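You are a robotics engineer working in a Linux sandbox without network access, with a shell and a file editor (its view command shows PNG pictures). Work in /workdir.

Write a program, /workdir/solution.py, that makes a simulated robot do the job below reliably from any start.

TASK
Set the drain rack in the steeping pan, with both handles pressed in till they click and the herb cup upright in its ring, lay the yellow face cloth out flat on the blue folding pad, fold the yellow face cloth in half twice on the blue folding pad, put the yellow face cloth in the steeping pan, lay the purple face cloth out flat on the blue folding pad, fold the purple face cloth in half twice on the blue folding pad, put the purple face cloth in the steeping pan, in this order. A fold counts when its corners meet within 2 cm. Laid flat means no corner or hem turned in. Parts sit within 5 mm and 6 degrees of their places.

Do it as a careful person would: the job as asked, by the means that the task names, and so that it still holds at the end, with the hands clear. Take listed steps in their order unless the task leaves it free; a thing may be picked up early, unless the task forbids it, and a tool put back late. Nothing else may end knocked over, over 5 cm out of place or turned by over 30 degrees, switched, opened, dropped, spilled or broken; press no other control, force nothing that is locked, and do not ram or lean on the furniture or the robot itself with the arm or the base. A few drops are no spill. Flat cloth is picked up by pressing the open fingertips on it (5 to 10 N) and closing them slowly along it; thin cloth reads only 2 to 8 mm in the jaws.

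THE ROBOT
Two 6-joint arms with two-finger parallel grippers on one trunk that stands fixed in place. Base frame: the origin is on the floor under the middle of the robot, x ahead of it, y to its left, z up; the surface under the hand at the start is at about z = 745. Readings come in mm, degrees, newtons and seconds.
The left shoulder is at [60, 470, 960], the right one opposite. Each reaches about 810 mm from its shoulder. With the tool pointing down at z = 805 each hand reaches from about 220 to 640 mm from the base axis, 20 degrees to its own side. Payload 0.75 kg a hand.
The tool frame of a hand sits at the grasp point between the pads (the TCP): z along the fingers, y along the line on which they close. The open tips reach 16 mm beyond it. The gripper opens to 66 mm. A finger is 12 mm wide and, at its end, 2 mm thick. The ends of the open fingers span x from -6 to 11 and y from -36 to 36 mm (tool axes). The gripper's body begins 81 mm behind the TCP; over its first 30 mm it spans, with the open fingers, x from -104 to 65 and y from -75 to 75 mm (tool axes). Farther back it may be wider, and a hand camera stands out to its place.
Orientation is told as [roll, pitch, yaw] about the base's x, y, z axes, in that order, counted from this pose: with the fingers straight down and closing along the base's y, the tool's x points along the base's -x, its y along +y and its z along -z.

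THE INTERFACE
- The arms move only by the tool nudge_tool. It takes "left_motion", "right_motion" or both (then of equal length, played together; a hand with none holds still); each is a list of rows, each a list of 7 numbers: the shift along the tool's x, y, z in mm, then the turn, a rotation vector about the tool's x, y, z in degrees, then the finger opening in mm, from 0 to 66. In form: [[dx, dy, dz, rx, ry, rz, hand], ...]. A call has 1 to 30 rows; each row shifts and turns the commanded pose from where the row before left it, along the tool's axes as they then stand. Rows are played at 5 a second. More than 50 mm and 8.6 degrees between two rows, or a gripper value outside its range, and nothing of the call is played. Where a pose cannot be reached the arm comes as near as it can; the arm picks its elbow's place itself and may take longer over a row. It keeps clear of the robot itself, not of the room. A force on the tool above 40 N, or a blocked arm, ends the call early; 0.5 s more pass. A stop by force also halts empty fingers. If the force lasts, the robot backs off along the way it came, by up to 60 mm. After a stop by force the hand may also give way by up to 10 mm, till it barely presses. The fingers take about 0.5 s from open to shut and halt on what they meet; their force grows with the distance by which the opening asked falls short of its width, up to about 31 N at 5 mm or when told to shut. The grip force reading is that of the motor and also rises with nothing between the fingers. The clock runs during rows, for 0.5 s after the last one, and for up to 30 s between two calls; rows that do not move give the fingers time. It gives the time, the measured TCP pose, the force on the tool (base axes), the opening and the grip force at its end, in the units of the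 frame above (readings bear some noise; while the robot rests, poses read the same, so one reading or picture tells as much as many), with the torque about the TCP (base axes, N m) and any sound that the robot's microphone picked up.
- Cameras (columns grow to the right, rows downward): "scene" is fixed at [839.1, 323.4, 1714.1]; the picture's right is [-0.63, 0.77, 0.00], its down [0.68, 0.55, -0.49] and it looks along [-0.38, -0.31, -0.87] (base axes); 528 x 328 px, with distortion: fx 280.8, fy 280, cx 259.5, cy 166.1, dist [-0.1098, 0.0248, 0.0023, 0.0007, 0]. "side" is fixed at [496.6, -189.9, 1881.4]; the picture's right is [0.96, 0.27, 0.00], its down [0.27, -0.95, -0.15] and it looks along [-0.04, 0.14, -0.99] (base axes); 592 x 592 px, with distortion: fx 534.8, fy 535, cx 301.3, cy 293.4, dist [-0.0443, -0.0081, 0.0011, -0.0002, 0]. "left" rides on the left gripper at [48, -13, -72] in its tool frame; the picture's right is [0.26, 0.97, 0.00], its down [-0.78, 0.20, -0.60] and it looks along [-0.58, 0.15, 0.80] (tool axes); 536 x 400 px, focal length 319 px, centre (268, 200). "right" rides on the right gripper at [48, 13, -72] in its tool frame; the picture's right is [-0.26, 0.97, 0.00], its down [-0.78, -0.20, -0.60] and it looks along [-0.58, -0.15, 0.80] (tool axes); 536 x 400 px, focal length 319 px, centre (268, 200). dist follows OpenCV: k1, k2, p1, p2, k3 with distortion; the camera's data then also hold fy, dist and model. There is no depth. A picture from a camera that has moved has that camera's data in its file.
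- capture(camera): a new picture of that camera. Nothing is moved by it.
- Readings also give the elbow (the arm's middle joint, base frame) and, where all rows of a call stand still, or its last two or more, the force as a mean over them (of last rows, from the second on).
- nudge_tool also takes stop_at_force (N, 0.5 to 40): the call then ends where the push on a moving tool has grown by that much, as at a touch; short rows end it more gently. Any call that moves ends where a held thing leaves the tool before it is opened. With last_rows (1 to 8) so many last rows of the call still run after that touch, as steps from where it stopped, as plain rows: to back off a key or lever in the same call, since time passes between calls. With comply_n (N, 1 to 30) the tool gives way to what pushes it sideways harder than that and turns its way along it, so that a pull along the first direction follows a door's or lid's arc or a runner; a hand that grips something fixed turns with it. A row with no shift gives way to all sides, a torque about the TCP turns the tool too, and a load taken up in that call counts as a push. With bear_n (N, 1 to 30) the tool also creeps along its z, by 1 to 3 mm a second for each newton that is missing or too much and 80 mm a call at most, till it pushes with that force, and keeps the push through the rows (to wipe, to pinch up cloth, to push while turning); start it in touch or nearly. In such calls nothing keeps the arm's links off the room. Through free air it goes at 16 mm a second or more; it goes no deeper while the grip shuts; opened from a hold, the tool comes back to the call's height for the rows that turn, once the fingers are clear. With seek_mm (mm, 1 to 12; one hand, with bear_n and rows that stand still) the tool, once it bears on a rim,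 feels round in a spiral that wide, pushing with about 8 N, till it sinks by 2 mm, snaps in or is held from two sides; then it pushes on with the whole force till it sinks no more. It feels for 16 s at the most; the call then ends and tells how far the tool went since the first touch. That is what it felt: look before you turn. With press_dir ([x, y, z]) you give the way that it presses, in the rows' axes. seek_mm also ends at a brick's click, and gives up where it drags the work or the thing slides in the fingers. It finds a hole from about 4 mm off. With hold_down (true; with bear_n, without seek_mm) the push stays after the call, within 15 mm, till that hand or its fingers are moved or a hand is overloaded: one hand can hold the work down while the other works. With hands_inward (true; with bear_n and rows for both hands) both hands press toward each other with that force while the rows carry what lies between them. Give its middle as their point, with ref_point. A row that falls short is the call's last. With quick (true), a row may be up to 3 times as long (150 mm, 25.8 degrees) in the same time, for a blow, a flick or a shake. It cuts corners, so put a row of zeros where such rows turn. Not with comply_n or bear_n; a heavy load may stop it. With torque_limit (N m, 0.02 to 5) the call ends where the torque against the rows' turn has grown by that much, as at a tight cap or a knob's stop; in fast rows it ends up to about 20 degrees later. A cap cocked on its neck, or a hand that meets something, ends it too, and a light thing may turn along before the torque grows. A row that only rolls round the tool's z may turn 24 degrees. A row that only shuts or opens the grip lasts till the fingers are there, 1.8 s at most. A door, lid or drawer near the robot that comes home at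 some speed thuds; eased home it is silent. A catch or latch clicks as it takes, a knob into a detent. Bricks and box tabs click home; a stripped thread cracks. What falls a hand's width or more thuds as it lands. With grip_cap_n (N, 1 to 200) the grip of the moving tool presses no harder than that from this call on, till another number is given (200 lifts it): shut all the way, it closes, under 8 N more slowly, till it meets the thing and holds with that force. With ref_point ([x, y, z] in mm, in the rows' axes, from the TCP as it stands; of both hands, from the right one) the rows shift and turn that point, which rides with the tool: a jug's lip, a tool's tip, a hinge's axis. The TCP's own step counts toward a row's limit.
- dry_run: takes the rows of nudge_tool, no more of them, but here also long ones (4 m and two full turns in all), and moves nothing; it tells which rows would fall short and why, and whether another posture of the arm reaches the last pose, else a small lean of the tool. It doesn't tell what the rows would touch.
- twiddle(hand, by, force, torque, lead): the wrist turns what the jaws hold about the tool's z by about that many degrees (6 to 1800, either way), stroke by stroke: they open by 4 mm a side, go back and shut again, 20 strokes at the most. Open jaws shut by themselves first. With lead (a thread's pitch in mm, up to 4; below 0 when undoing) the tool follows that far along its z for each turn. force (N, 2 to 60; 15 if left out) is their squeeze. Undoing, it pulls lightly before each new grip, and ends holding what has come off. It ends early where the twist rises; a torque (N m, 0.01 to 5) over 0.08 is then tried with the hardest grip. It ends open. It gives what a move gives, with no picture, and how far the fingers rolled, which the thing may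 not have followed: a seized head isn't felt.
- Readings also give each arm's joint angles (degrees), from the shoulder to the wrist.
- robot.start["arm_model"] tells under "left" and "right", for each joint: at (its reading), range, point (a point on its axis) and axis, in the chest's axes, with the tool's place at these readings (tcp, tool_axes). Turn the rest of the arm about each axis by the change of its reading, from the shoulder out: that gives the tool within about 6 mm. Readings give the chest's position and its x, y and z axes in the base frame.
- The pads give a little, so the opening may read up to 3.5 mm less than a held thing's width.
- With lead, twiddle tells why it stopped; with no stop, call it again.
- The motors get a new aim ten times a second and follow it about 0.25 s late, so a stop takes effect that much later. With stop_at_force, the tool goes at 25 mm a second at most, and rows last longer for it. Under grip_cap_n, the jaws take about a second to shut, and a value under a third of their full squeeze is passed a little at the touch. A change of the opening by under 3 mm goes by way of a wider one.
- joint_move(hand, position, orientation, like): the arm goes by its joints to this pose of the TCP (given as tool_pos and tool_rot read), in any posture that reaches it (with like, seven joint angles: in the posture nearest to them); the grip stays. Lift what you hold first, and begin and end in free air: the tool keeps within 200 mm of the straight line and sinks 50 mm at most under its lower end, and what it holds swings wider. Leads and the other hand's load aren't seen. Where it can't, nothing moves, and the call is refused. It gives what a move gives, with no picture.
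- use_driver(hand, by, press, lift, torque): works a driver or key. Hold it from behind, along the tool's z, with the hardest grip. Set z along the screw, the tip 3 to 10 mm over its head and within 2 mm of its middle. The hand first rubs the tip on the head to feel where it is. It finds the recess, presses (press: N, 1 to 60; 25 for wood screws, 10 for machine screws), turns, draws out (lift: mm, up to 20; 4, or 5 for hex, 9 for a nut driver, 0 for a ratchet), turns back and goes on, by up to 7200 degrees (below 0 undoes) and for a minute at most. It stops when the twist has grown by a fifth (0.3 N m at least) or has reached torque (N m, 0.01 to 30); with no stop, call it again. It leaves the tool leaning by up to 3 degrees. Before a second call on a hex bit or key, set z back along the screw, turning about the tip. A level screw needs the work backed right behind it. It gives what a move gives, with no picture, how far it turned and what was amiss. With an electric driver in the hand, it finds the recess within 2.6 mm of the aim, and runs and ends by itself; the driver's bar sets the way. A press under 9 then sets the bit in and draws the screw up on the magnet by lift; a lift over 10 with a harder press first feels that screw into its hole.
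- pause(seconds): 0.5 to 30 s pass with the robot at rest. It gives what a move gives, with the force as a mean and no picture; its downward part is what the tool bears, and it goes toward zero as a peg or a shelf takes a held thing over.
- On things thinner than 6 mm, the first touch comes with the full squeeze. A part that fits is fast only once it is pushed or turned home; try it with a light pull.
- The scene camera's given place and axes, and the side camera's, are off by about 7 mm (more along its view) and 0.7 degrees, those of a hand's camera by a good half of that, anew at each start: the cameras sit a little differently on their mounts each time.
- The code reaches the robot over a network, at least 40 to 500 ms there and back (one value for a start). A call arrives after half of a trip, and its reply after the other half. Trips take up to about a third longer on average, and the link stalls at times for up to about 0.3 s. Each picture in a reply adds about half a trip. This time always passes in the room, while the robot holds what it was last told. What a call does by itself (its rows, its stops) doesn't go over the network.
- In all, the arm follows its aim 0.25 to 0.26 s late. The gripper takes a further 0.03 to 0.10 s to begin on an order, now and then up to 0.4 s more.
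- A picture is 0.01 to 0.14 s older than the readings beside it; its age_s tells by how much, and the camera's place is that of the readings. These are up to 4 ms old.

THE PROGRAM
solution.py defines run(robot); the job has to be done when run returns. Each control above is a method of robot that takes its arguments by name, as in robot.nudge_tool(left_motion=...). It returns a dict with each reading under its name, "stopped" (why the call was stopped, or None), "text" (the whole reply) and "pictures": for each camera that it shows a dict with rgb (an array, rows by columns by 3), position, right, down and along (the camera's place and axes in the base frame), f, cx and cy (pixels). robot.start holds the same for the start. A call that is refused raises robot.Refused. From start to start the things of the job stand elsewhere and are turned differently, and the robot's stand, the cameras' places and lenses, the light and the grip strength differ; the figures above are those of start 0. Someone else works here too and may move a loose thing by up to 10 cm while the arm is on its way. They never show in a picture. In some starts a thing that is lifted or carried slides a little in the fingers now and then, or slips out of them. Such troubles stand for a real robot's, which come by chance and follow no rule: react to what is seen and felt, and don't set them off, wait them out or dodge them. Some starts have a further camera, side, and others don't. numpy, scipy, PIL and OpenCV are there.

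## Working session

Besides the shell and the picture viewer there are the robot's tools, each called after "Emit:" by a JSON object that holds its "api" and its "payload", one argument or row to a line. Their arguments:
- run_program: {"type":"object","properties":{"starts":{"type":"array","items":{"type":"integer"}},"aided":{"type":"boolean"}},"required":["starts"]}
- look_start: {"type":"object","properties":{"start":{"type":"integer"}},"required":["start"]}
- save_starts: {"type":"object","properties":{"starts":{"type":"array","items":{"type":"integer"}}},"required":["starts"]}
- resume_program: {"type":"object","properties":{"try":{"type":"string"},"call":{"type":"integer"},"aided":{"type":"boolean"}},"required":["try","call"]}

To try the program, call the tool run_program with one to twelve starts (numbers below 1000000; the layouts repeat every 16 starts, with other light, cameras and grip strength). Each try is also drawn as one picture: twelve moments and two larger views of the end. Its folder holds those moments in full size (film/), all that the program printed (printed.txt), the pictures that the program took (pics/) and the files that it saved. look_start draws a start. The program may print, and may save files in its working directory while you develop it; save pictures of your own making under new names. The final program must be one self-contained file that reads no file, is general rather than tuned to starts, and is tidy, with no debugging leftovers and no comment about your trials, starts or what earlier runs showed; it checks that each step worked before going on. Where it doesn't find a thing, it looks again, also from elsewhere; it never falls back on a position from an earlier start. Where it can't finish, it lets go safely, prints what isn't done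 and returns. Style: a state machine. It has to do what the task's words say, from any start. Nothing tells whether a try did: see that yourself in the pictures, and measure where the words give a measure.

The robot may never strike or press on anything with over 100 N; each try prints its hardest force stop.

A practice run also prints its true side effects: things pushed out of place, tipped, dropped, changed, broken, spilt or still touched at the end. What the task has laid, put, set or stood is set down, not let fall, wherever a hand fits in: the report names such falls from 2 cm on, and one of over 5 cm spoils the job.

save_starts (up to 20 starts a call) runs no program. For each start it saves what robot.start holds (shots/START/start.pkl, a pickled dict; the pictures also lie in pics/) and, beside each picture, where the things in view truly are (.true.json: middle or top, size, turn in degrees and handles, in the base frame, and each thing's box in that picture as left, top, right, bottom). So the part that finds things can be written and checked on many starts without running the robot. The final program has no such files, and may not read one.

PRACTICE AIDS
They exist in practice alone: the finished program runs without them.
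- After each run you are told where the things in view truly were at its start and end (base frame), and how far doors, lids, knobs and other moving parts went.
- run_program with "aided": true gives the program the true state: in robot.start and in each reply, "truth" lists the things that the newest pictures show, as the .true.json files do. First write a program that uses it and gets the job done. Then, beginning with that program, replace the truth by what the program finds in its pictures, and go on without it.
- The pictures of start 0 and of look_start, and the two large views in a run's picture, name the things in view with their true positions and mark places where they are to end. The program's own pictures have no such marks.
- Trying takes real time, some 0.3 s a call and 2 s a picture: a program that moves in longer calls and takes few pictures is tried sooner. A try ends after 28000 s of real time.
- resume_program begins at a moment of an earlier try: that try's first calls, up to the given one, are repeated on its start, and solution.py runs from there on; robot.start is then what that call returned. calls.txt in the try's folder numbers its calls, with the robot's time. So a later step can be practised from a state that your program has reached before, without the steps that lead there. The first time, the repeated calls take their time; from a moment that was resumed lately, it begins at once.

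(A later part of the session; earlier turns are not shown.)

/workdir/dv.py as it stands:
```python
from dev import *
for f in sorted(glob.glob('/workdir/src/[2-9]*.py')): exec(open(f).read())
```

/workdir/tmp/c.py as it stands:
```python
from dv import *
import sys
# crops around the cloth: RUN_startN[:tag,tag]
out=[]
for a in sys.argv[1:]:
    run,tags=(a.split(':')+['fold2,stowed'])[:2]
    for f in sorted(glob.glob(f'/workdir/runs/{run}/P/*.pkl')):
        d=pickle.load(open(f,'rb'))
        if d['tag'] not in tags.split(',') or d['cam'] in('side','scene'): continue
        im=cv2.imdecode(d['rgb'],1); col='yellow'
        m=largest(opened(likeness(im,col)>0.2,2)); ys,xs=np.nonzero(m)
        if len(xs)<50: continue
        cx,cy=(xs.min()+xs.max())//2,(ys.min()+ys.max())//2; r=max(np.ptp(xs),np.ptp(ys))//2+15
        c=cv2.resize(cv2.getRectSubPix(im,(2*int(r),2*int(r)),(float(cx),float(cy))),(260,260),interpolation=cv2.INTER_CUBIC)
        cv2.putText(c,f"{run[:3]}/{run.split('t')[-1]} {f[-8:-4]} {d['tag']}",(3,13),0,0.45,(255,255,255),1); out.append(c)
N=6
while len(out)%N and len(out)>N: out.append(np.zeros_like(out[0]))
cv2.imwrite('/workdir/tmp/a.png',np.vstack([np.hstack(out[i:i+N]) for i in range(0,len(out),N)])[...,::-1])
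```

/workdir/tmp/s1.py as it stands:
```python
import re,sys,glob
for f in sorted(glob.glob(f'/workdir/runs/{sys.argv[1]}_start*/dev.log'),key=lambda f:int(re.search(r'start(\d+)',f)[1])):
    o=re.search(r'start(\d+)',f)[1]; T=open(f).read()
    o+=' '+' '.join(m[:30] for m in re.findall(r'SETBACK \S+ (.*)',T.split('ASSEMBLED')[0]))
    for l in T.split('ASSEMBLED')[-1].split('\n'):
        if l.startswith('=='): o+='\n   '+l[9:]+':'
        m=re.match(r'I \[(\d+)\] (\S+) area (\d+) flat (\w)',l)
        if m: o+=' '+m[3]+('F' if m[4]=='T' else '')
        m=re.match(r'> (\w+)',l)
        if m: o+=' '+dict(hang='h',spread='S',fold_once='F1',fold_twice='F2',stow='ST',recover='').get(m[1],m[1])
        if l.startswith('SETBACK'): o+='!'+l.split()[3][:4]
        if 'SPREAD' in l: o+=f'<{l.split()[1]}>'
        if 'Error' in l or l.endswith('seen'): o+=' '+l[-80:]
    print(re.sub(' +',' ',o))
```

Emit:
{"api": "run_program", "payload": {
  "starts": [24,25,26,27,28,29,30,31,32,33,34,35],
  "aided": true
}}

```text
start 24: the program ran to its end; ended at 1086 s after 580 calls; force stops 9, the hardest at 68 N; side effects: none; picture: runs/022_start24/film.png
truly, at the start (base frame, mm): drain rack middle [463.0, 12.0, 765.0], turned 60.0 degrees; herb cup middle [293.0, -409.0, 774.0], turned 89.0 degrees; lifting handle middle [401.0, -191.0, 782.0], turned -95.0 degrees; lifting handle middle [306.0, -200.0, 782.0], turned -43.0 degrees; face cloth middle [339.0, 313.0, 770.0], its own corners [[289.0, 364.0, 748.0], [301.0, 255.0, 748.0], [436.0, 289.0, 748.0], [285.0, 394.0, 771.0]], 26% lying open; blue folding pad top [445.0, -45.0, 749.0], turned 90.0 degrees; pan top [495.0, -380.0, 749.0], turned -90.0 degrees; face cloth middle [634.0,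 342.0, 767.0], its own corners [[657.0, 325.0, 748.0], [570.0, 283.0, 753.0], [753.0, 373.0, 748.0], [680.0, 447.0, 748.0]], 32% lying open; steeping pan middle [495.0, -380.0, 770.0], turned -90.0 degrees
truly, at the end (base frame, mm): drain rack middle [499.0, -380.0, 765.0], turned 90.0 degrees; herb cup middle [616.0, -314.0, 787.0], turned 91.0 degrees; lifting handle middle [379.0, -379.0, 797.0], turned -64.0 degrees; lifting handle middle [619.0, -380.0, 797.0], turned -81.0 degrees; face cloth middle [483.0, -369.0, 775.0], its own corners [[437.0, -410.0, 761.0], [404.0, -411.0, 786.0], [455.0, -442.0, 765.0], [429.0, -426.0, 796.0]], 23% lying open; blue folding pad top [445.0, -45.0, 749.0], turned 90.0 degrees; face cloth middle [359.0, 167.0, 758.0], its own corners [[280.0, -5.0, 765.0], [423.0, 109.0, 761.0], [400.0, 365.0, 764.0], [466.0, 119.0, 752.0]], 48% lying open; steeping pan middle [497.0, -380.0, 770.0], turned -90.0 degrees

start 25: the program ran to its end; ended at 1030 s after 487 calls; force stops 2, the hardest at 54 N; side effects: none; picture: runs/022_start25/film.png
truly, at the start (base frame, mm): drain rack middle [571.0, 19.0, 765.0], turned 62.0 degrees; herb cup middle [338.0, -388.0, 774.0], turned 169.0 degrees; lifting handle middle [314.0, -289.0, 778.0], turned 95.0 degrees; lifting handle middle [348.0, -80.0, 782.0], turned -83.0 degrees; face cloth middle [391.0, 384.0, 770.0], its own corners [[364.0, 449.0, 748.0], [351.0, 344.0, 748.0], [475.0, 318.0, 749.0], [361.0, 477.0, 775.0]], 25% lying open; blue folding pad top [495.0, 5.0, 749.0], turned 90.0 degrees; pan top [545.0, -330.0, 749.0], turned -90.0 degrees; face cloth middle [652.0, 369.0, 765.0], its own corners [[678.0, 359.0, 748.0], [592.0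, 303.0, 763.0], [766.0, 412.0, 748.0], [662.0, 517.0, 748.0]], 37% lying open; steeping pan middle [545.0, -330.0, 770.0], turned -90.0 degrees
truly, at the end (base frame, mm): drain rack middle [549.0, -332.0, 765.0], turned 90.0 degrees; herb cup middle [665.0, -266.0, 787.0], turned 171.0 degrees; lifting handle middle [669.0, -331.0, 797.0], turned 32.0 degrees; lifting handle middle [429.0, -332.0, 797.0], turned -87.0 degrees; face cloth middle [543.0, -323.0, 772.0], its own corners [[503.0, -394.0, 777.0], [470.0, -398.0, 761.0], [485.0, -395.0, 761.0], [505.0, -382.0, 761.0]], 28% lying open; blue folding pad top [495.0, 5.0, 749.0], turned 90.0 degrees; pan top [548.0, -330.0, 749.0], turned 90.0 degrees; face cloth middle [538.0, -315.0, 799.0], its own corners [[517.0, -404.0, 783.0], [554.0, -377.0, 797.0], [479.0, -320.0, 779.0], [471.0, -388.0, 793.0]], 25% lying open; steeping pan middle [548.0, -330.0, 770.0], turned -90.0 degrees

start 26: the program ran to its end; ended at 1247 s after 671 calls; force stops 15, the hardest at 68 N; side effects: purple cloth is still touched; picture: runs/022_start26/film.png
truly, at the start (base frame, mm): drain rack middle [490.0, 86.0, 765.0], turned -64.0 degrees; herb cup middle [290.0, -399.0, 774.0], turned -92.0 degrees; lifting handle middle [418.0, -123.0, 782.0], turned 97.0 degrees; lifting handle middle [276.0, -318.0, 778.0], turned 0.0 degrees; face cloth middle [334.0, 428.0, 767.0], its own corners [[317.0, 503.0, 748.0], [275.0, 410.0, 748.0], [411.0, 364.0, 748.0], [375.0, 509.0, 774.0]], 27% lying open; blue folding pad top [445.0, 55.0, 749.0], turned 90.0 degrees; pan top [495.0, -280.0, 749.0], turned -90.0 degrees; face cloth middle [527.0, 419.0, 765.0], its own corners [[560.0,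 419.0, 750.0], [487.0, 339.0, 748.0], [606.0, 483.0, 791.0], [517.0, 560.0, 752.0]], 30% lying open; steeping pan middle [495.0, -280.0, 770.0], turned -90.0 degrees
truly, at the end (base frame, mm): drain rack middle [495.0, -287.0, 765.0], turned -89.0 degrees; herb cup middle [381.0, -355.0, 787.0], turned -117.0 degrees; lifting handle middle [375.0, -290.0, 797.0], turned 55.0 degrees; lifting handle middle [615.0, -285.0, 797.0], turned -45.0 degrees; face cloth middle [453.0, -100.0, 765.0], its own corners [[394.0, -117.0, 756.0], [502.0, -169.0, 747.0], [500.0, -97.0, 752.0], [302.0, -74.0, 758.0]], 33% lying open; blue folding pad top [445.0, 55.0, 749.0], turned 90.0 degrees; pan top [494.0, -288.0, 749.0], turned -89.0 degrees; face cloth middle [404.0, 58.0, 758.0], its own corners [[561.0, 173.0, 755.0], [341.0, 178.0, 768.0], [273.0, -78.0, 794.0], [493.0, -44.0, 775.0]], 70% lying open; steeping pan middle [494.0, -288.0, 770.0], turned -89.0 degrees

start 27: the program ran to its end; ended at 1202 s after 612 calls; force stops 16, the hardest at 89 N; side effects: none; picture: runs/022_start27/film.png
truly, at the start (base frame, mm): drain rack middle [531.0, 6.0, 765.0], turned -77.0 degrees; herb cup middle [291.0, -415.0, 774.0], turned -80.0 degrees; lifting handle middle [300.0, -499.0, 778.0], turned -178.0 degrees; lifting handle middle [310.0, -92.0, 782.0], turned 87.0 degrees; face cloth middle [366.0, 316.0, 768.0], its own corners [[355.0, 387.0, 748.0], [311.0, 295.0, 748.0], [446.0, 229.0, 748.0], [363.0, 413.0, 760.0]], 26% lying open; blue folding pad top [445.0, 5.0, 749.0], turned 90.0 degrees; pan top [495.0, -330.0, 749.0], turned -90.0 degrees; face cloth middle [570.0, 427.0, 762.0], its own corners [[590.0, 400.0,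 748.0], [517.0, 340.0, 769.0], [690.0, 421.0, 748.0], [605.0, 543.0, 748.0]], 41% lying open; steeping pan middle [495.0, -330.0, 770.0], turned -90.0 degrees
truly, at the end (base frame, mm): drain rack middle [498.0, -330.0, 765.0], turned -90.0 degrees; herb cup middle [383.0, -397.0, 787.0], turned -21.0 degrees; lifting handle middle [618.0, -329.0, 797.0], turned 173.0 degrees; lifting handle middle [378.0, -331.0, 797.0], turned 70.0 degrees; face cloth middle [494.0, -311.0, 773.0], its own corners [[412.0, -306.0, 763.0], [494.0, -379.0, 765.0], [503.0, -394.0, 762.0], [445.0, -396.0, 768.0]], 27% lying open; blue folding pad top [445.0, 5.0, 749.0], turned 90.0 degrees; pan top [497.0, -330.0, 749.0], turned -90.0 degrees; face cloth middle [498.0, -311.0, 799.0], its own corners [[439.0, -393.0, 773.0], [424.0, -282.0, 790.0], [469.0, -394.0, 812.0], [413.0, -377.0, 761.0]], 32% lying open; steeping pan middle [497.0, -330.0, 770.0], turned -90.0 degrees

start 28: the program ran to its end; ended at 1399 s after 732 calls; force stops 12, the hardest at 61 N; side effects: none; picture: runs/022_start28/film.png
truly, at the start (base frame, mm): drain rack middle [432.0, 72.0, 765.0], turned 105.0 degrees; herb cup middle [296.0, -360.0, 774.0], turned -133.0 degrees; lifting handle middle [407.0, -106.0, 782.0], turned -128.0 degrees; lifting handle middle [312.0, -290.0, 778.0], turned -147.0 degrees; face cloth middle [351.0, 424.0, 768.0], its own corners [[304.0, 478.0, 748.0], [333.0, 374.0, 748.0], [439.0, 377.0, 748.0], [343.0, 536.0, 756.0]], 26% lying open; blue folding pad top [445.0, 55.0, 749.0], turned 90.0 degrees; pan top [495.0, -280.0, 749.0], turned -90.0 degrees; face cloth middle [590.0, 448.0, 765.0], its own corners [[619.0, 444.0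, 748.0], [532.0, 375.0, 750.0], [705.0, 493.0, 748.0], [597.0, 592.0, 748.0]], 34% lying open; steeping pan middle [495.0, -280.0, 770.0], turned -90.0 degrees
truly, at the end (base frame, mm): drain rack middle [499.0, -281.0, 765.0], turned 90.0 degrees; herb cup middle [296.0, -360.0, 774.0], turned -133.0 degrees; lifting handle middle [379.0, -280.0, 797.0], turned -125.0 degrees; lifting handle middle [312.0, -290.0, 778.0], turned -147.0 degrees; face cloth middle [492.0, -268.0, 772.0], its own corners [[469.0, -341.0, 767.0], [431.0, -292.0, 764.0], [442.0, -346.0, 789.0], [488.0, -345.0, 765.0]], 24% lying open; blue folding pad top [445.0, 55.0, 749.0], turned 90.0 degrees; pan top [497.0, -279.0, 749.0], turned -90.0 degrees; face cloth middle [489.0, -259.0, 800.0], its own corners [[415.0, -237.0, 786.0], [447.0, -317.0, 790.0], [405.0, -324.0, 774.0], [443.0, -329.0, 827.0]], 28% lying open; steeping pan middle [497.0, -279.0, 770.0], turned -90.0 degrees

start 29: the program ran to its end; ended at 1459 s after 724 calls; force stops 10, the hardest at 59 N; side effects: none; picture: runs/022_start29/film.png
truly, at the start (base frame, mm): drain rack middle [499.0, -21.0, 765.0], turned -58.0 degrees; herb cup middle [297.0, -490.0, 774.0], turned -50.0 degrees; lifting handle middle [291.0, -430.0, 778.0], turned 173.0 degrees; lifting handle middle [296.0, -230.0, 782.0], turned -176.0 degrees; face cloth middle [368.0, 309.0, 769.0], its own corners [[355.0, 379.0, 748.0], [298.0, 300.0, 754.0], [441.0, 213.0, 748.0], [344.0, 397.0, 769.0]], 24% lying open; blue folding pad top [445.0, -45.0, 749.0], turned 90.0 degrees; pan top [495.0, -380.0, 749.0], turned -90.0 degrees; face cloth middle [620.0, 349.0, 767.0], its own corners [[650.0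, 352.0, 748.0], [591.0, 257.0, 755.0], [615.0, 443.0, 778.0], [593.0, 486.0, 752.0]], 27% lying open; steeping pan middle [495.0, -380.0, 770.0], turned -90.0 degrees
truly, at the end (base frame, mm): drain rack middle [513.0, -42.0, 765.0], turned -63.0 degrees; herb cup middle [297.0, -490.0, 774.0], turned -50.0 degrees; lifting handle middle [291.0, -430.0, 778.0], turned 173.0 degrees; lifting handle middle [380.0, -399.0, 760.0], turned -173.0 degrees; face cloth middle [475.0, -89.0, 777.0], its own corners [[561.0, -148.0, 770.0], [406.0, -48.0, 777.0], [459.0, 1.0, 773.0], [490.0, -81.0, 773.0]], 31% lying open; blue folding pad top [445.0, -45.0, 749.0], turned 90.0 degrees; pan top [495.0, -380.0, 749.0], turned -90.0 degrees; face cloth middle [428.0, -12.0, 772.0], its own corners [[536.0, -102.0, 782.0], [321.0, -156.0, 754.0], [302.0, 112.0, 752.0], [551.0, 124.0, 752.0]], 83% lying open; steeping pan middle [495.0, -380.0, 770.0], turned -90.0 degrees

start 30: the program ran to its end; ended at 1295 s after 619 calls; force stops 1, the hardest at 51 N; side effects: none; picture: runs/022_start30/film.png
truly, at the start (base frame, mm): drain rack middle [467.0, 56.0, 765.0], turned -46.0 degrees; herb cup middle [336.0, -340.0, 774.0], turned 66.0 degrees; lifting handle middle [316.0, -203.0, 778.0], turned -58.0 degrees; lifting handle middle [407.0, -178.0, 782.0], turned -11.0 degrees; face cloth middle [425.0, 333.0, 768.0], its own corners [[389.0, 389.0, 748.0], [380.0, 283.0, 748.0], [521.0, 293.0, 748.0], [357.0, 394.0, 748.0]], 26% lying open; blue folding pad top [495.0, 5.0, 749.0], turned 90.0 degrees; pan top [545.0, -330.0, 749.0], turned -90.0 degrees; face cloth middle [635.0, 369.0, 766.0], its own corners [[656.0, 363.0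, 748.0], [571.0, 307.0, 758.0], [752.0, 406.0, 748.0], [654.0, 513.0, 751.0]], 35% lying open; steeping pan middle [545.0, -330.0, 770.0], turned -90.0 degrees
truly, at the end (base frame, mm): drain rack middle [546.0, -331.0, 765.0], turned -90.0 degrees; herb cup middle [430.0, -397.0, 787.0], turned 101.0 degrees; lifting handle middle [666.0, -330.0, 797.0], turned -110.0 degrees; lifting handle middle [426.0, -331.0, 797.0], turned -93.0 degrees; face cloth middle [548.0, -328.0, 773.0], its own corners [[493.0, -393.0, 762.0], [573.0, -400.0, 772.0], [570.0, -406.0, 776.0], [495.0, -389.0, 772.0]], 24% lying open; blue folding pad top [495.0, 5.0, 749.0], turned 90.0 degrees; face cloth middle [547.0, -314.0, 807.0], its own corners [[495.0, -357.0, 786.0], [496.0, -380.0, 782.0], [559.0, -377.0, 823.0], [560.0, -388.0, 833.0]], 22% lying open; steeping pan middle [544.0, -331.0, 770.0], turned -90.0 degrees

start 31: the program ran to its end; ended at 1484 s after 743 calls; force stops 4, the hardest at 40 N; side effects: none; picture: runs/022_start31/film.png
truly, at the start (base frame, mm): drain rack middle [424.0, 49.0, 765.0], turned 173.0 degrees; herb cup middle [308.0, -393.0, 774.0], turned 81.0 degrees; lifting handle middle [412.0, -147.0, 782.0], turned 129.0 degrees; lifting handle middle [300.0, -280.0, 778.0], turned -45.0 degrees; face cloth middle [418.0, 383.0, 771.0], its own corners [[401.0, 454.0, 748.0], [349.0, 374.0, 750.0], [488.0, 284.0, 748.0], [410.0, 470.0, 791.0]], 24% lying open; blue folding pad top [495.0, 5.0, 749.0], turned 90.0 degrees; pan top [545.0, -330.0, 749.0], turned -90.0 degrees; face cloth middle [651.0, 405.0, 766.0], its own corners [[685.0, 407.0, 748.0], [617.0, 325.0, 749.0], [639.0, 499.0, 776.0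], [648.0, 545.0, 751.0]], 26% lying open
truly, at the end (base frame, mm): drain rack middle [552.0, -330.0, 765.0], turned 90.0 degrees; herb cup middle [668.0, -264.0, 787.0], turned 17.0 degrees; lifting handle middle [432.0, -330.0, 797.0], turned 45.0 degrees; lifting handle middle [672.0, -330.0, 797.0], turned -112.0 degrees; face cloth middle [530.0, -326.0, 774.0], its own corners [[471.0, -375.0, 761.0], [481.0, -390.0, 797.0], [507.0, -404.0, 761.0], [512.0, -372.0, 771.0]], 23% lying open; blue folding pad top [495.0, 5.0, 749.0], turned 90.0 degrees; pan top [550.0, -330.0, 749.0], turned 90.0 degrees; face cloth middle [537.0, -327.0, 807.0], its own corners [[532.0, -405.0, 798.0], [491.0, -387.0, 798.0], [508.0, -387.0, 841.0], [529.0, -344.0, 810.0]], 22% lying open; steeping pan middle [550.0, -330.0, 770.0], turned -90.0 degrees

start 32: the program ran to its end; ended at 1174 s after 557 calls; force stops 2, the hardest at 40 N; side effects: none; picture: runs/022_start32/film.png
truly, at the start (base frame, mm): drain rack middle [526.0, 46.0, 765.0], turned -60.0 degrees; herb cup middle [312.0, -481.0, 774.0], turned 107.0 degrees; lifting handle middle [356.0, -207.0, 778.0], turned 152.0 degrees; lifting handle middle [312.0, -378.0, 778.0], turned 94.0 degrees; face cloth middle [409.0, 358.0, 769.0], its own corners [[385.0, 430.0, 748.0], [337.0, 342.0, 749.0], [484.0, 290.0, 748.0], [389.0, 449.0, 789.0]], 25% lying open; blue folding pad top [495.0, 5.0, 749.0], turned 90.0 degrees; pan top [545.0, -330.0, 749.0], turned -90.0 degrees; face cloth middle [676.0, 386.0, 767.0], its own corners [[699.0, 387.0, 748.0], [670.0, 303.0, 784.0], [753.0, 466.0, 748.0], [652.0, 498.0, 748.0]], 33% lying open; steeping pan middle [545.0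, -330.0, 770.0], turned -90.0 degrees
truly, at the end (base frame, mm): drain rack middle [547.0, -331.0, 765.0], turned -89.0 degrees; herb cup middle [431.0, -399.0, 787.0], turned 100.0 degrees; lifting handle middle [427.0, -332.0, 797.0], turned 162.0 degrees; lifting handle middle [667.0, -329.0, 797.0], turned 47.0 degrees; face cloth middle [535.0, -318.0, 774.0], its own corners [[442.0, -294.0, 765.0], [566.0, -382.0, 765.0], [540.0, -406.0, 763.0], [482.0, -404.0, 768.0]], 27% lying open; blue folding pad top [495.0, 5.0, 749.0], turned 90.0 degrees; face cloth middle [542.0, -255.0, 789.0], its own corners [[537.0, -385.0, 788.0], [525.0, -392.0, 788.0], [438.0, -178.0, 752.0], [455.0, -162.0, 752.0]], 35% lying open; steeping pan middle [546.0, -331.0, 770.0], turned -90.0 degrees

start 33: the program ran to its end; ended at 1340 s after 664 calls; force stops 8, the hardest at 51 N; side effects: none; picture: runs/022_start33/film.png
truly, at the start (base frame, mm): drain rack middle [525.0, -59.0, 765.0], turned 135.0 degrees; herb cup middle [299.0, -431.0, 774.0], turned -85.0 degrees; lifting handle middle [352.0, -553.0, 778.0], turned 76.0 degrees; lifting handle middle [313.0, -21.0, 782.0], turned -112.0 degrees; face cloth middle [333.0, 266.0, 768.0], its own corners [[323.0, 336.0, 748.0], [282.0, 244.0, 748.0], [408.0, 188.0, 748.0], [339.0, 369.0, 763.0]], 25% lying open; blue folding pad top [445.0, -45.0, 749.0], turned 90.0 degrees; pan top [495.0, -380.0, 749.0], turned -90.0 degrees; face cloth middle [550.0, 310.0, 767.0], its own corners [[584.0, 310.0, 749.0], [512.0, 231.0, 748.0], [556.0, 407.0, 777.0], [545.0, 449.0, 751.0]], 26% lying open; steeping pan middle [495.0, -380.0, 770.0], turned -90.0 degrees
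truly, at the end (base frame, mm): drain rack middle [499.0, -381.0, 765.0], turned 90.0 degrees; herb cup middle [614.0, -315.0, 787.0], turned -8.0 degrees; lifting handle middle [619.0, -381.0, 797.0], turned 83.0 degrees; lifting handle middle [379.0, -382.0, 797.0], turned -177.0 degrees; face cloth middle [481.0, -338.0, 771.0], its own corners [[377.0, -250.0, 776.0], [419.0, -238.0, 751.0], [443.0, -457.0, 761.0], [431.0, -485.0, 761.0]], 47% lying open; blue folding pad top [445.0, -45.0, 749.0], turned 90.0 degrees; pan top [498.0, -382.0, 749.0], turned 90.0 degrees; face cloth middle [485.0, -366.0, 787.0], its own corners [[437.0, -421.0, 771.0], [432.0, -428.0, 774.0], [411.0, -443.0, 771.0], [438.0, -436.0, 793.0]], 24% lying open; steeping pan middle [498.0, -382.0, 770.0], turned -90.0 degrees

start 34: the program ran to its end; ended at 1288 s after 799 calls; force stops 8, the hardest at 96 N; side effects: none; picture: runs/022_start34/film.png
truly, at the start (base frame, mm): drain rack middle [459.0, 98.0, 765.0], turned -29.0 degrees; herb cup middle [327.0, -447.0, 774.0], turned -171.0 degrees; lifting handle middle [333.0, -128.0, 782.0], turned 121.0 degrees; lifting handle middle [465.0, -129.0, 782.0], turned 109.0 degrees; face cloth middle [320.0, 406.0, 769.0], its own corners [[282.0, 462.0, 748.0], [261.0, 360.0, 752.0], [402.0, 369.0, 748.0], [250.0, 465.0, 748.0]], 25% lying open; blue folding pad top [445.0, 55.0, 749.0], turned 90.0 degrees; pan top [495.0, -280.0, 749.0], turned -90.0 degrees; face cloth middle [538.0, 433.0, 767.0], its own corners [[571.0, 429.0, 748.0], [490.0, 358.0, 750.0], [550.0, 529.0, 776.0], [559.0, 572.0, 751.0]], 26% lying open; steeping pan middle [495.0, -280.0, 770.0], turned -90.0 degrees
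truly, at the end (base frame, mm): drain rack middle [496.0, -280.0, 765.0], turned -90.0 degrees; herb cup middle [381.0, -346.0, 787.0], turned 176.0 degrees; lifting handle middle [616.0, -281.0, 797.0], turned 58.0 degrees; lifting handle middle [376.0, -280.0, 797.0], turned 21.0 degrees; face cloth middle [349.0, 151.0, 767.0], its own corners [[460.0, 148.0, 753.0], [432.0, 199.0, 752.0], [219.0, 166.0, 747.0], [310.0, 102.0, 752.0]], 34% lying open; blue folding pad top [445.0, 55.0, 749.0], turned 90.0 degrees; pan top [495.0, -280.0, 749.0], turned -90.0 degrees; face cloth middle [490.0, 220.0, 770.0], its own corners [[490.0, 261.0, 765.0], [564.0, 212.0, 759.0], [503.0, 291.0, 769.0], [422.0, 332.0, 748.0]], 25% lying open

start 35: the program ran to its end; ended at 1535 s after 765 calls; force stops 18, the hardest at 75 N; side effects: none; picture: runs/022_start35/film.png
truly, at the start (base frame, mm): drain rack middle [528.0, -43.0, 765.0], turned 170.0 degrees; herb cup middle [307.0, -530.0, 774.0], turned -162.0 degrees; lifting handle middle [338.0, -245.0, 782.0], turned 118.0 degrees; lifting handle middle [365.0, -58.0, 782.0], turned 112.0 degrees; face cloth middle [376.0, 252.0, 770.0], its own corners [[358.0, 321.0, 748.0], [312.0, 230.0, 750.0], [460.0, 172.0, 748.0], [334.0, 346.0, 763.0]], 23% lying open; blue folding pad top [445.0, -95.0, 749.0], turned 90.0 degrees; pan top [495.0, -430.0, 749.0], turned -90.0 degrees; face cloth middle [582.0, 292.0, 768.0], its own corners [[616.0, 292.0, 748.0], [555.0, 207.0, 751.0], [561.0, 385.0, 776.0], [568.0, 432.0, 752.0]], 25% lying open; steeping pan middle [495.0, -430.0, 770.0], turned -90.0 degrees
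truly, at the end (base frame, mm): drain rack middle [497.0, -429.0, 765.0], turned 90.0 degrees; herb cup middle [613.0, -363.0, 787.0], turned 153.0 degrees; lifting handle middle [617.0, -428.0, 797.0], turned 83.0 degrees; lifting handle middle [377.0, -429.0, 797.0], turned 13.0 degrees; face cloth middle [494.0, -426.0, 773.0], its own corners [[427.0, -487.0, 764.0], [508.0, -512.0, 768.0], [498.0, -507.0, 765.0], [413.0, -447.0, 768.0]], 27% lying open; blue folding pad top [445.0, -95.0, 749.0], turned 90.0 degrees; face cloth middle [503.0, -446.0, 801.0], its own corners [[470.0, -529.0, 814.0], [537.0, -542.0, 803.0], [455.0, -527.0, 780.0], [402.0, -388.0, 761.0]], 31% lying open; steeping pan middle [496.0, -430.0, 770.0], turned -90.0 degrees
```

```bash
cd /workdir; ./py tmp/s4.py 022 | sed -E 's/ flat ne\([^)]*\)//' | cut -c1-150; python3 tmp/s1.py 022 | cut -c1-200
```

```text
24y A c hems 269,279 sk-3 |F1 R[58,-16] L[68,-26] |fo [48,-89 134,71 63,99] <188> jaws 3.7
24y B d hems 271,277 sk-17 |F1 R[54,-18] L[65,-41] |fo [38,-8 65,-50 -10,-28] <82> jaws 7.5
24y C a hems 269,276 sk-12 |F1 R[33,-15] L[49,-20] |fo [31,-11 44,-27 16,-8] <51> |st [-33,-1 18,-32 -8,-16] <59> jaws 6.5,8.1
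25y B d hems 267,277 sk+3 |F1 R[63,-16] L[30,-18] |fo [73,-7 36,-45 3,-31] <74> jaws 7.5
25y C a hems 260,273 sk+51 |F1 R[54,-17] L[77,-16] |fo [51,-31 120,-42 77,3] <127> jaws 7.5
25y D b hems 272,275 sk-1 |F1 R[47,-6] L[45,-9] |fo [-18,-5 -32,-6 4,-6] <36> |st [-18,-14 -34,-17 0,-12] <38> jaws 6.4,10.6
25p A c hems 271,279 sk+13 |F1 R[79,-13] L[49,-16] |fo [84,-13 49,-43 5,-18] <85> |st [-15,-3 18,1 20,13] <38> jaws 6.3,8.3
26y C a hems 268,278 sk-4 |F1 R[62,10] L[62,-1] |fo [63,10 30,-23 7,25] <63> jaws 6.9
26y D b hems 270,278 sk+8 |F1 R[45,-18] L[70,-21] |fo [36,-19 62,-25 -1,-6] <66> jaws 7.0
26y A c hems 271,279 sk+1 |F1 R[43,3] L[62,-4] |fo [36,6 68,-62 5,-28] <92> |st [-3,-3 36,-203 -24,-184] <206> jaws 8.4,7.3
27y D b hems 268,277 sk-1 |F1 R[47,-25] L[55,-32] |fo [28,-6 92,-28 10,-9] <96> jaws 6.3
27y A c hems 273,279 sk-9 |F1 R[-8,-25] L[-37,-31] |fo [-9,-25 18,32 20,24] <63> jaws 2.8
27y B d hems 272,279 sk-5 |F1 R[54,-14] L[48,-18] |fo [28,-19 33,-29 -21,-17] <55> |st [83,-69 92,-84 35,-86] <124> jaws 8.8,8.4
27p C a hems 271,278 sk+11 |F1 R[45,-24] L[27,-28] |fo [-22,-26 -36,-23 20,-10] <57> |st [-82,73 -49,-17 9,-15] <126> jaws 3.9,7.9
28y A d hems 273,278 sk+8 |F1 R[-2,-26] L[53,-103] |fo [-2,-27 30,3 0,-9] <43> jaws 2.5
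28y B a hems 272,278 sk-2 |F1 R[58,-16] L[57,-16] |fo [50,-17 62,-37 -1,-7] <72> jaws 6.4
28y C b hems 271,278 sk+2 |F1 R[30,-19] L[48,-19] |fo [28,-11 44,-23 5,-11] <49> |st [38,-46 58,-49 16,-51] <75> jaws 7.0,8.4
28p D c hems 272,278 sk+10 |F1 R[-18,-24] L[-54,-28] |fo [-18,-18 -34,-33 -3,-11] <47> |st [32,-80 -10,-87 28,-92] <96> jaws 6.6,9.9
30y C b hems 271,278 sk-4 |F1 R[63,-10] L[53,-16] |fo [62,-8 55,-12 17,7] <62> jaws 6.4
30y D c hems 269,278 sk+19 |F1 R[44,-12] L[84,-15] |fo [37,-9 63,-21 -9,9] <78> jaws 10.7
30y A d hems 270,278 sk+21 |F1 R[74,-10] L[67,-13] |fo [79,-10 77,-15 12,16] <79> |st [79,-8 76,-14 3,4] <79> jaws 5.0,13.2
30p B a hems 272,276 sk+24 |F1 R[67,-11] L[82,-14] |fo [70,-7 75,-4 -2,28] <83> |st [63,3 64,-8 -1,23] <72> jaws 6.5,12.8
31y D c hems 269,276 sk-1 |F1 R[70,-9] L[46,-11] |fo [62,-5 40,-26 -3,3] <65> jaws 8.0
31y A d hems 271,277 sk-21 |F1 R[61,-1] L[56,-7] |fo [56,3 56,-30 6,1] <63> jaws 6.5
31y B a hems 272,277 sk-12 |F1 R[59,-7] L[50,-8] |fo [45,-2 45,-28 8,1] <53> |st [38,5 29,-21 9,-8] <38> jaws 6.8,7.4
31p C b hems 271,278 sk+4 |F1 R[56,-12] L[34,-17] |fo [41,-15 42,45 18,14] <61> |st [-10,15 31,18 26,-14] <46> jaws 4.2,7.9
32y A a hems 274,276 sk+14 |F1 R[60,-12] L[56,-12] |fo [75,-7 55,-33 1,-4] <75> jaws 7.9
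32y B b hems 271,279 sk-1 |F1 R[72,-15] L[55,-16] |fo [70,-19 51,-48 10,-34] <72> jaws 7.4
32y C c hems 269,278 sk-18 |F1 R[72,-7] L[45,-10] |fo [75,-9 51,-33 0,-22] <76> |st [124,-86 98,-110 40,-106] <150> jaws 7.8,8.4
32p D d hems 271,279 sk-6 |F1 R[-7,-9] L[-14,-16] |fo [-11,-4 -32,-11 -17,1] <33> |st [-12,-7 -99,207 -82,223] <240> jaws 4.1,4.3
33y B b hems 271,279 sk-5 |F1 R[47,-15] L[64,-16] |fo [16,-1 45,-30 -2,-10] <54> jaws 7.3
33y C c hems 270,277 sk-6 |F1 R[44,-31] L[74,-29] |fo [71,-92 118,61 41,81] <175> jaws 7.8
33y D d hems 271,279 sk-6 |F1 R[-17,-16] L[-41,-23] |fo [-17,-16 -31,10 -30,241] <257> |st [-12,-28 -65,203 -24,218] <246> jaws 2.7,4.1
33p A a hems 273,278 sk+3 |F1 R[-3,-9] L[-32,-12] |fo [-3,-2 -23,-16 9,1] <36> |st [-5,-7 -26,-22 1,-15] <34> jaws 4.5,12.7
34y C c hems 269,278 sk-3 |F1 R[55,-14] L[60,-16] |fo [46,-16 54,10 -38,240] <269> jaws 2.7
35y A a hems 272,274 sk-5 |F1 R[59,-9] L[82,-17] |fo [46,-9 77,-26 -2,-1] <82> jaws 6.8
35y B b hems 269,279 sk-14 |F1 R[54,-19] L[77,-20] |fo [57,-16 64,-20 -12,12] <82> |st [87,-60 97,-64 15,-39] <116> jaws 6.6,11.4
35p C c hems 273,277 sk-5 |F1 R[78,-5] L[54,-8] |fo [81,-5 35,20 -19,261] <284> |st [82,-15 15,-2 -53,139] <204> jaws 2.7,9.9
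24 
 yellow v1 A v2 c: 25 h 44 S 75 S 96F F1 70 F2 34<188>
 yellow v1 B v2 d: 35 h 42 S 53 S 83 S 98F F1!pinc 89 F1 47 F2 24<82>
 yellow v1 C v2 a: 24 h 47 S 71 S 98F F1 42 F2 21<51> ST<59>
 purple v1 D v2 b: 33 h 43 S 48 S!pinc 46 S 46 S 48 S 48 h 20 h 51 S!clot 34 h!pinc 31 h 37 h
25 
 yellow v1 B v2 d: 25 h 50 S 86 S 97F F1 41 F2 21<74>
 yellow v1 C v2 a: 21 h 48 S 87 S 95F F1 57 F2!pinc 42 F2 30<127>
 yellow v1 D v2 b: 29 h 51 S 44 S 95F F1 43 F2 26<36> ST<38>
 purple v1 A v2 c: 36 h 48 S 57 S 96 S 99F F1 44 F2 22<85> ST<38>
26 
 yellow v1 C v2 a: 26 h 40 S 52 S 96F F1 42 F2 21<63>
 yellow v1 D v2 b: 21 h 32 h 43 S 41 h 50 h 48 S 96 S 86 S 97F F1 44 F2 22<66>
 yellow v1 A v2 c: 22 h 42 h 57 S 92 S 76 S 98F F1 48 F2 25<92> ST<206>
 purple v1 B v2 d: 29 h 43 S 69 S 99 S 99 S 96 S 98 S!pinc 75 S 46 S!clot 21 h 44 S 44 S
27 
 yellow v1 D v2 b: 24 h 53 S 59 S 92 S 92 S 97F F1 54 F2!pinc 45 F2 24<96>
 yellow v1 A v2 c: 24 h 33 h 55 S 65 S 96 S 88 S 97 S 98F F1 53 F2 30<63>
 yellow v1 B v2 d: 30 h 50 S 47 S 98 S!pinc 96 S 85 S 99F F1 43 F2 21<55> ST<124>
 purple v1 C v2 a: 39 h 49 S 98 S 98 S 99F F1 42 F2 28<57> ST<126>
28 no loose handle was seen no loose handle was seen no loose handle was seen
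 yellow v1 A v2 d: 26 h 34 h 37 h 44 S 98 S 98F F1!pinc 95F F1 48 F2!pinc 48 F2 25<43>
 yellow v1 B v2 a: 24 h 25 h 41 S 60 S 83 S 98 S 90 S 99F F1 44 F2 22<72>
 yellow v1 C v2 b: 22 h 5 h!pinc 21 h 37 h 40 h 50 S 78 S!pinc 76 S 95 S 98F F1 42 F2 21<49> ST<75>
 purple v1 D v2 c: 34 h 41 S!pinc 41 S 45 S 90 S 99F F1 55 F2 25<47> ST<96>
29 the rack does not sit in the p the rack was moved the rack was moved
 yellow v1 B v2 a: 23 h 40 h 48 S 95 S 91 S!pinc 93 S 89 S 101 S 95 S 101 S!pinc 91 S 101 S!pinc 
 yellow v1 C v2 b: 95 S 87 S!pinc 92 S 89 S!pinc 89 S!pinc 95 S 82 S!pinc 84 S!pinc 88 S 114 S 90 S!pinc 89 S
 yellow v1 D v2 c: 85 S 103 S 105 S 91 S 101 S 92 S!pinc 96 S 91 S 99 S!pinc 98 S 104 S 94 S!pinc 
 purple v1 A v2 d: 31 h 43 S 72 S 67 S 62 S 33 h 54 S 58 S 68 S 109 S 100 S 97 S
30 
 yellow v1 C v2 b: 26 h 33 h 44 S 87 S 99F F1 44 F2 22<62>
 yellow v1 D v2 c: 22 h 32 h 46 S 71 S 84 S 98F F1 45 F2 21<78>
 yellow v1 A v2 d: 21 h 36 h 42 h 34 h 50 S 85 S 99F F1 44 F2 23<79> ST<79>
 purple v1 B v2 a: 35 h 50 S 68 S 84 S 100 S!pinc 99 S 86 S 99 S!pinc 99 S 85 S 100F F1 46 F2 24<83> ST<72>
31 the rack was moved
 yellow v1 D v2 c: 24 h 60 S 97F S 98F F1 44 F2 22<65>
 yellow v1 A v2 d: 22 h 29 h 44 S 34 h 43 h 41 S 34 h 48 S 81 S 83 S 96 S 97F F1 43 F2 21<63>
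 yellow v1 B v2 a: 21 h 24 h 44 S 43 h 48 S 81 S 82 S 84 S 84 S 98F F1 43 F2 21<53> ST<38>
 purple v1 C v2 b: 30 h 54 S 65 S 84 S 99 S 99 S 99 S 99 S 99F F1 43 F2 20<61> ST<46>
32 
 yellow v1 A v2 a: 25 h 40 S 81 S 98F F1 43 F2 22<75>
 yellow v1 B v2 b: 22 h 32 h 49 S 90 S 99F F1 43 F2 21<72>
 yellow v1 C v2 c: 21 h 30 h 37 S 50 S 100 S 95F S!pinc 95F S 98F F1 42 F2 21<76> ST<150>
 purple v1 D v2 d: 33 h 34 S 65 S 86 S 100 S 100F F1 52 F2 25<33> ST<240>
33 
 yellow v1 B v2 b: 23 h!pinc 23 h 51 S!pinc 51 S!pinc 52 S!pinc 50 S 69 S 79 S 99F F1 46 F2 22<54>
 yellow v1 C v2 c: 22 h 33 h 37 h 35 S 50 S 51 S!pinc 45 S 98 S 101 S!pinc 98F F1 60 F2 26<175>
 yellow v1 D v2 d: 25 h 37 h 45 S 93 S 97F F1 54 F2 37<257> ST<246>
 purple v1 A v2 a: 28 h 45 S 76 S 93 S!clot 53 S 98 S 99F F1 52 F2 25<36> ST<34>
34 
 yellow v1 C v2 c: 24 h 30 h 47 S 57 S 98 S 84 S 97 S 98F F1 50 F2 57<269>
 yellow v1 D v2 d: 66 S!pinc 46 h!pinc 54 h!pinc 25 h!pinc 11 h!pinc 38 h!pinc 35 h 35 h!pinc 37 h!pinc 18 h!pinc 17 h!pinc 20 h!pinc 
 yellow v1 A v2 a: 21 h!pinc 30 h!pinc 27 h!pinc 40 h!pinc 21 h 18 h!pinc 27 h!pinc 32 h!pinc 31 h!pinc 32 h!pinc 32 h!pinc 32 h!pinc 
 purple v1 B v2 b: 29 h 29 h 37 h!pinc 27 h!pinc 14 h!pinc 9 h!pinc <run_path>.Setback: the purple cloth was not seen
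35 
 yellow v1 D v2 d: 20 h 33 h 45 S 44 S 43 h 43 S 50 S 51 S 50 S 49 h 52 S 86 S
 yellow v1 A v2 a: 97F F1 51 F2 21<82>
 yellow v1 B v2 b: 21 h 38 h 64 S 64 S 97F S 81 S 80 S!pinc 78 S 98 S!pinc 93 S 97F F1!pinc 92 F1 46 F2 23<82> ST<116>
 purple v1 C v2 c: 31 h 40 S 74 S 99 S!pinc 63 S 72 S 96 S!pinc 77 S 89 S 98 S 82 S 99F F1 51 F2!pinc 52 F2 37<284> ST<204>
```

```bash
cd /workdir; for s in 25 32; do echo == $s; ./cl 022 $s . 170 | awk '/> fold_once/{f=1} /> fold_twice/{f=0} f||/^== cloth/' | head -28; done; ./py tmp/c.py 022_start32:fold1 022_start25:fold1
```

```text
== 25
== cloth yellow v1 B v2 d
> fold_once [175] t=336 
 P l corner [604,135] 95 anchor [558,120] rel -39 tab 48 spot [580,124] az -81 span 44 lean 36 off [0,0,4] F [12,-4,11] shut [0,-1,3] jaw 4
 P r corner [607,-136] 99 anchor [560,-122] rel 33 tab 48 spot [582,-126] az 81 span 44 lean 36 off [0,-0,3] F [14,4,12] shut [-0,0,3] jaw 3
 C pinched [341,-140,755 585,-134,752 583,137,752 344,134,761] sides [244,271,239,274] open 0 top 773
 HEM [343,111 343,-138] fallback [False,False]
 C mid [341,-140,755 446,-145,834 459,127,844 344,134,761] sides [131,272,141,274] open 0 top 862
 E l [374,98,782] err [-0,-0,1] F [-2,3,-1] way 55 tilt 40 4
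 E r [373,-147,783] err [0,-0,2] F [-2,-4,1] way 55 tilt 41 3
 C held [341,-140,755 382,-158,778 384,113,778 343,135,758] sides [50,271,50,275] open 0 top 794
I [191] fold1 area 41 flat False unseen 0 [346,-130 466,-137 441,129 333,95] [0,8,9,0]
 C [341,-140,753 404,-156,765 373,117,763 343,135,755] sides [66,274,35,275] open 0 top 776
== cloth yellow v1 C v2 a
> fold_once [254] t=505 
 P l corner [615,95] 88 anchor [574,73] rel -13 tab 51 spot [590,80] az -64 span 44 lean 36 off [4,3,4] F [18,-9,7] shut [-3,-3,4] jaw 4
 P r corner [571,-173] 96 anchor [528,-153] rel 48 tab 45 spot [550,-158] az 80 span 44 lean 20 off [-0,1,1] F [11,3,17] shut [-0,3,1] jaw 4
 C pinched [550,-171,752 311,-128,752 358,141,763 585,84,754] sides [242,273,234,257] open 0 top 775
 HEM [373,138 314,-116] fallback [True,False]
 C mid [418,-155,858 312,-128,752 358,140,763 472,100,845] sides [152,272,146,260] open 0 top 880
 E l [415,100,791] err [0,1,-1] F [-4,4,0] way 29 tilt 45 3
 E r [344,-124,794] err [0,1,0] F [-2,-1,-0] way 29 tilt 46 3
 C held [351,-144,795 312,-128,752 358,140,763 427,108,788] sides [60,272,80,263] open 0 top 801
 # 268 nudge_tool 538 None ["right hand out of reach,approached as far as the arm can: row 6 (row 6: the arm would meet the robot's body; short by 5 mm and 0 degrees)"]
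 # 269 nudge_tool 539 stopped in row 2 (left hand): the force on the tool passed its limit at 54 N (the readings are from after the stop); the commanded pose is now the m
 # 272 nudge_tool 541 None ["right hand out of reach,approached as far as the arm can: row 1 (row 1: the arm would meet the robot's body; short by 13 mm and 2 degrees)"]
I [274] fold1 area 57 flat False unseen 0 [317,-123 447,-146 511,181 368,162] [7,9,0,0]
 C [366,-145,766 312,-128,752 355,140,761 432,124,766] sides [58,271,78,276] open 0 top 780
== cloth yellow v1 D v2 b
== 32
== cloth yellow v1 A v2 a
> fold_once [175] t=315 
 P l corner [615,118] 95 anchor [574,91] rel -14 tab 51 spot [592,102] az -62 span 44 lean 36 off [2,-0,3] F [11,-5,9] shut [0,-3,3] jaw 3
 P r corner [597,-154] 94 anchor [553,-135] rel 42 tab 47 spot [574,-140] az 80 span 44 lean 32 off [0,1,2] F [18,8,10] shut [-1,2,2] jaw 4
 C pinched [340,-141,753 581,-151,752 594,116,752 359,135,754] sides [241,267,235,276] open 0 top 770
 HEM [356,129 334,-139] fallback [True,False]
 C mid [340,-141,753 450,-153,829 455,116,830 359,135,754] sides [134,269,123,276] open 0 top 852
 E l [389,91,767] err [1,0,0] F [-0,-4,-1] way 65 tilt 41 3
 E r [368,-139,766] err [1,-1,-0] F [-4,-6,4] way 65 tilt 41 3
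 C held [340,-141,753 385,-157,769 405,113,763 359,135,754] sides [50,270,51,276] open 0 top 780
I [192] fold1 area 43 flat False unseen 0 [340,-134 463,-147 469,122 361,131] [2,9,9,9]
 C [340,-141,753 400,-153,765 415,123,764 359,135,753] sides [62,276,58,276] open 0 top 779
== cloth yellow v1 B v2 b
> fold_once [260] t=513 
 # 264 nudge_tool 522 stopped in row 2 (left hand): the held thing left the tool; the commanded pose is now the measured one []
 P l corner [603,142] 86 anchor [556,123] rel -38 tab 49 spot [578,128] az -81 span 44 lean 36 off [0,-1,3] F [18,-8,1] shut [-0,-0,4] jaw 4
 P r corner [603,-137] 90 anchor [560,-121] rel 36 tab 49 spot [578,-126] az 81 span 44 lean 36 off [3,1,4] F [20,10,-0] shut [3,1,4] jaw 4
 C pinched [349,-134,760 590,-130,752 571,141,756 346,140,755] sides [241,271,225,274] open 0 top 771
 HEM [341,113 343,-134] fallback [False,False]
 C mid [349,-134,760 453,-140,842 446,127,853 346,140,755] sides [132,267,140,274] open 0 top 865
 E l [383,101,782] err [1,-0,1] F [-4,6,2] way 54 tilt 41 4
 E r [382,-144,782] err [1,0,0] F [-4,-5,1] way 54 tilt 41 4
 C held [349,-134,760 402,-154,784 386,114,782 346,140,755] sides [61,268,54,274] open 0 top 793
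I [279] fold1 area 43 flat False unseen 0 [346,-129 469,-134 443,135 345,135] [1,8,8,7]
 C [349,-134,760 421,-149,765 401,124,766 346,140,755] sides [73,273,58,274] open 0 top 779
== cloth yellow v1 C v2 c
> fold_once [394] t=797 
 # 398 nudge_tool 807 stopped in row 2 (left hand): the held thing left the tool; the commanded pose is now the measured one []
```

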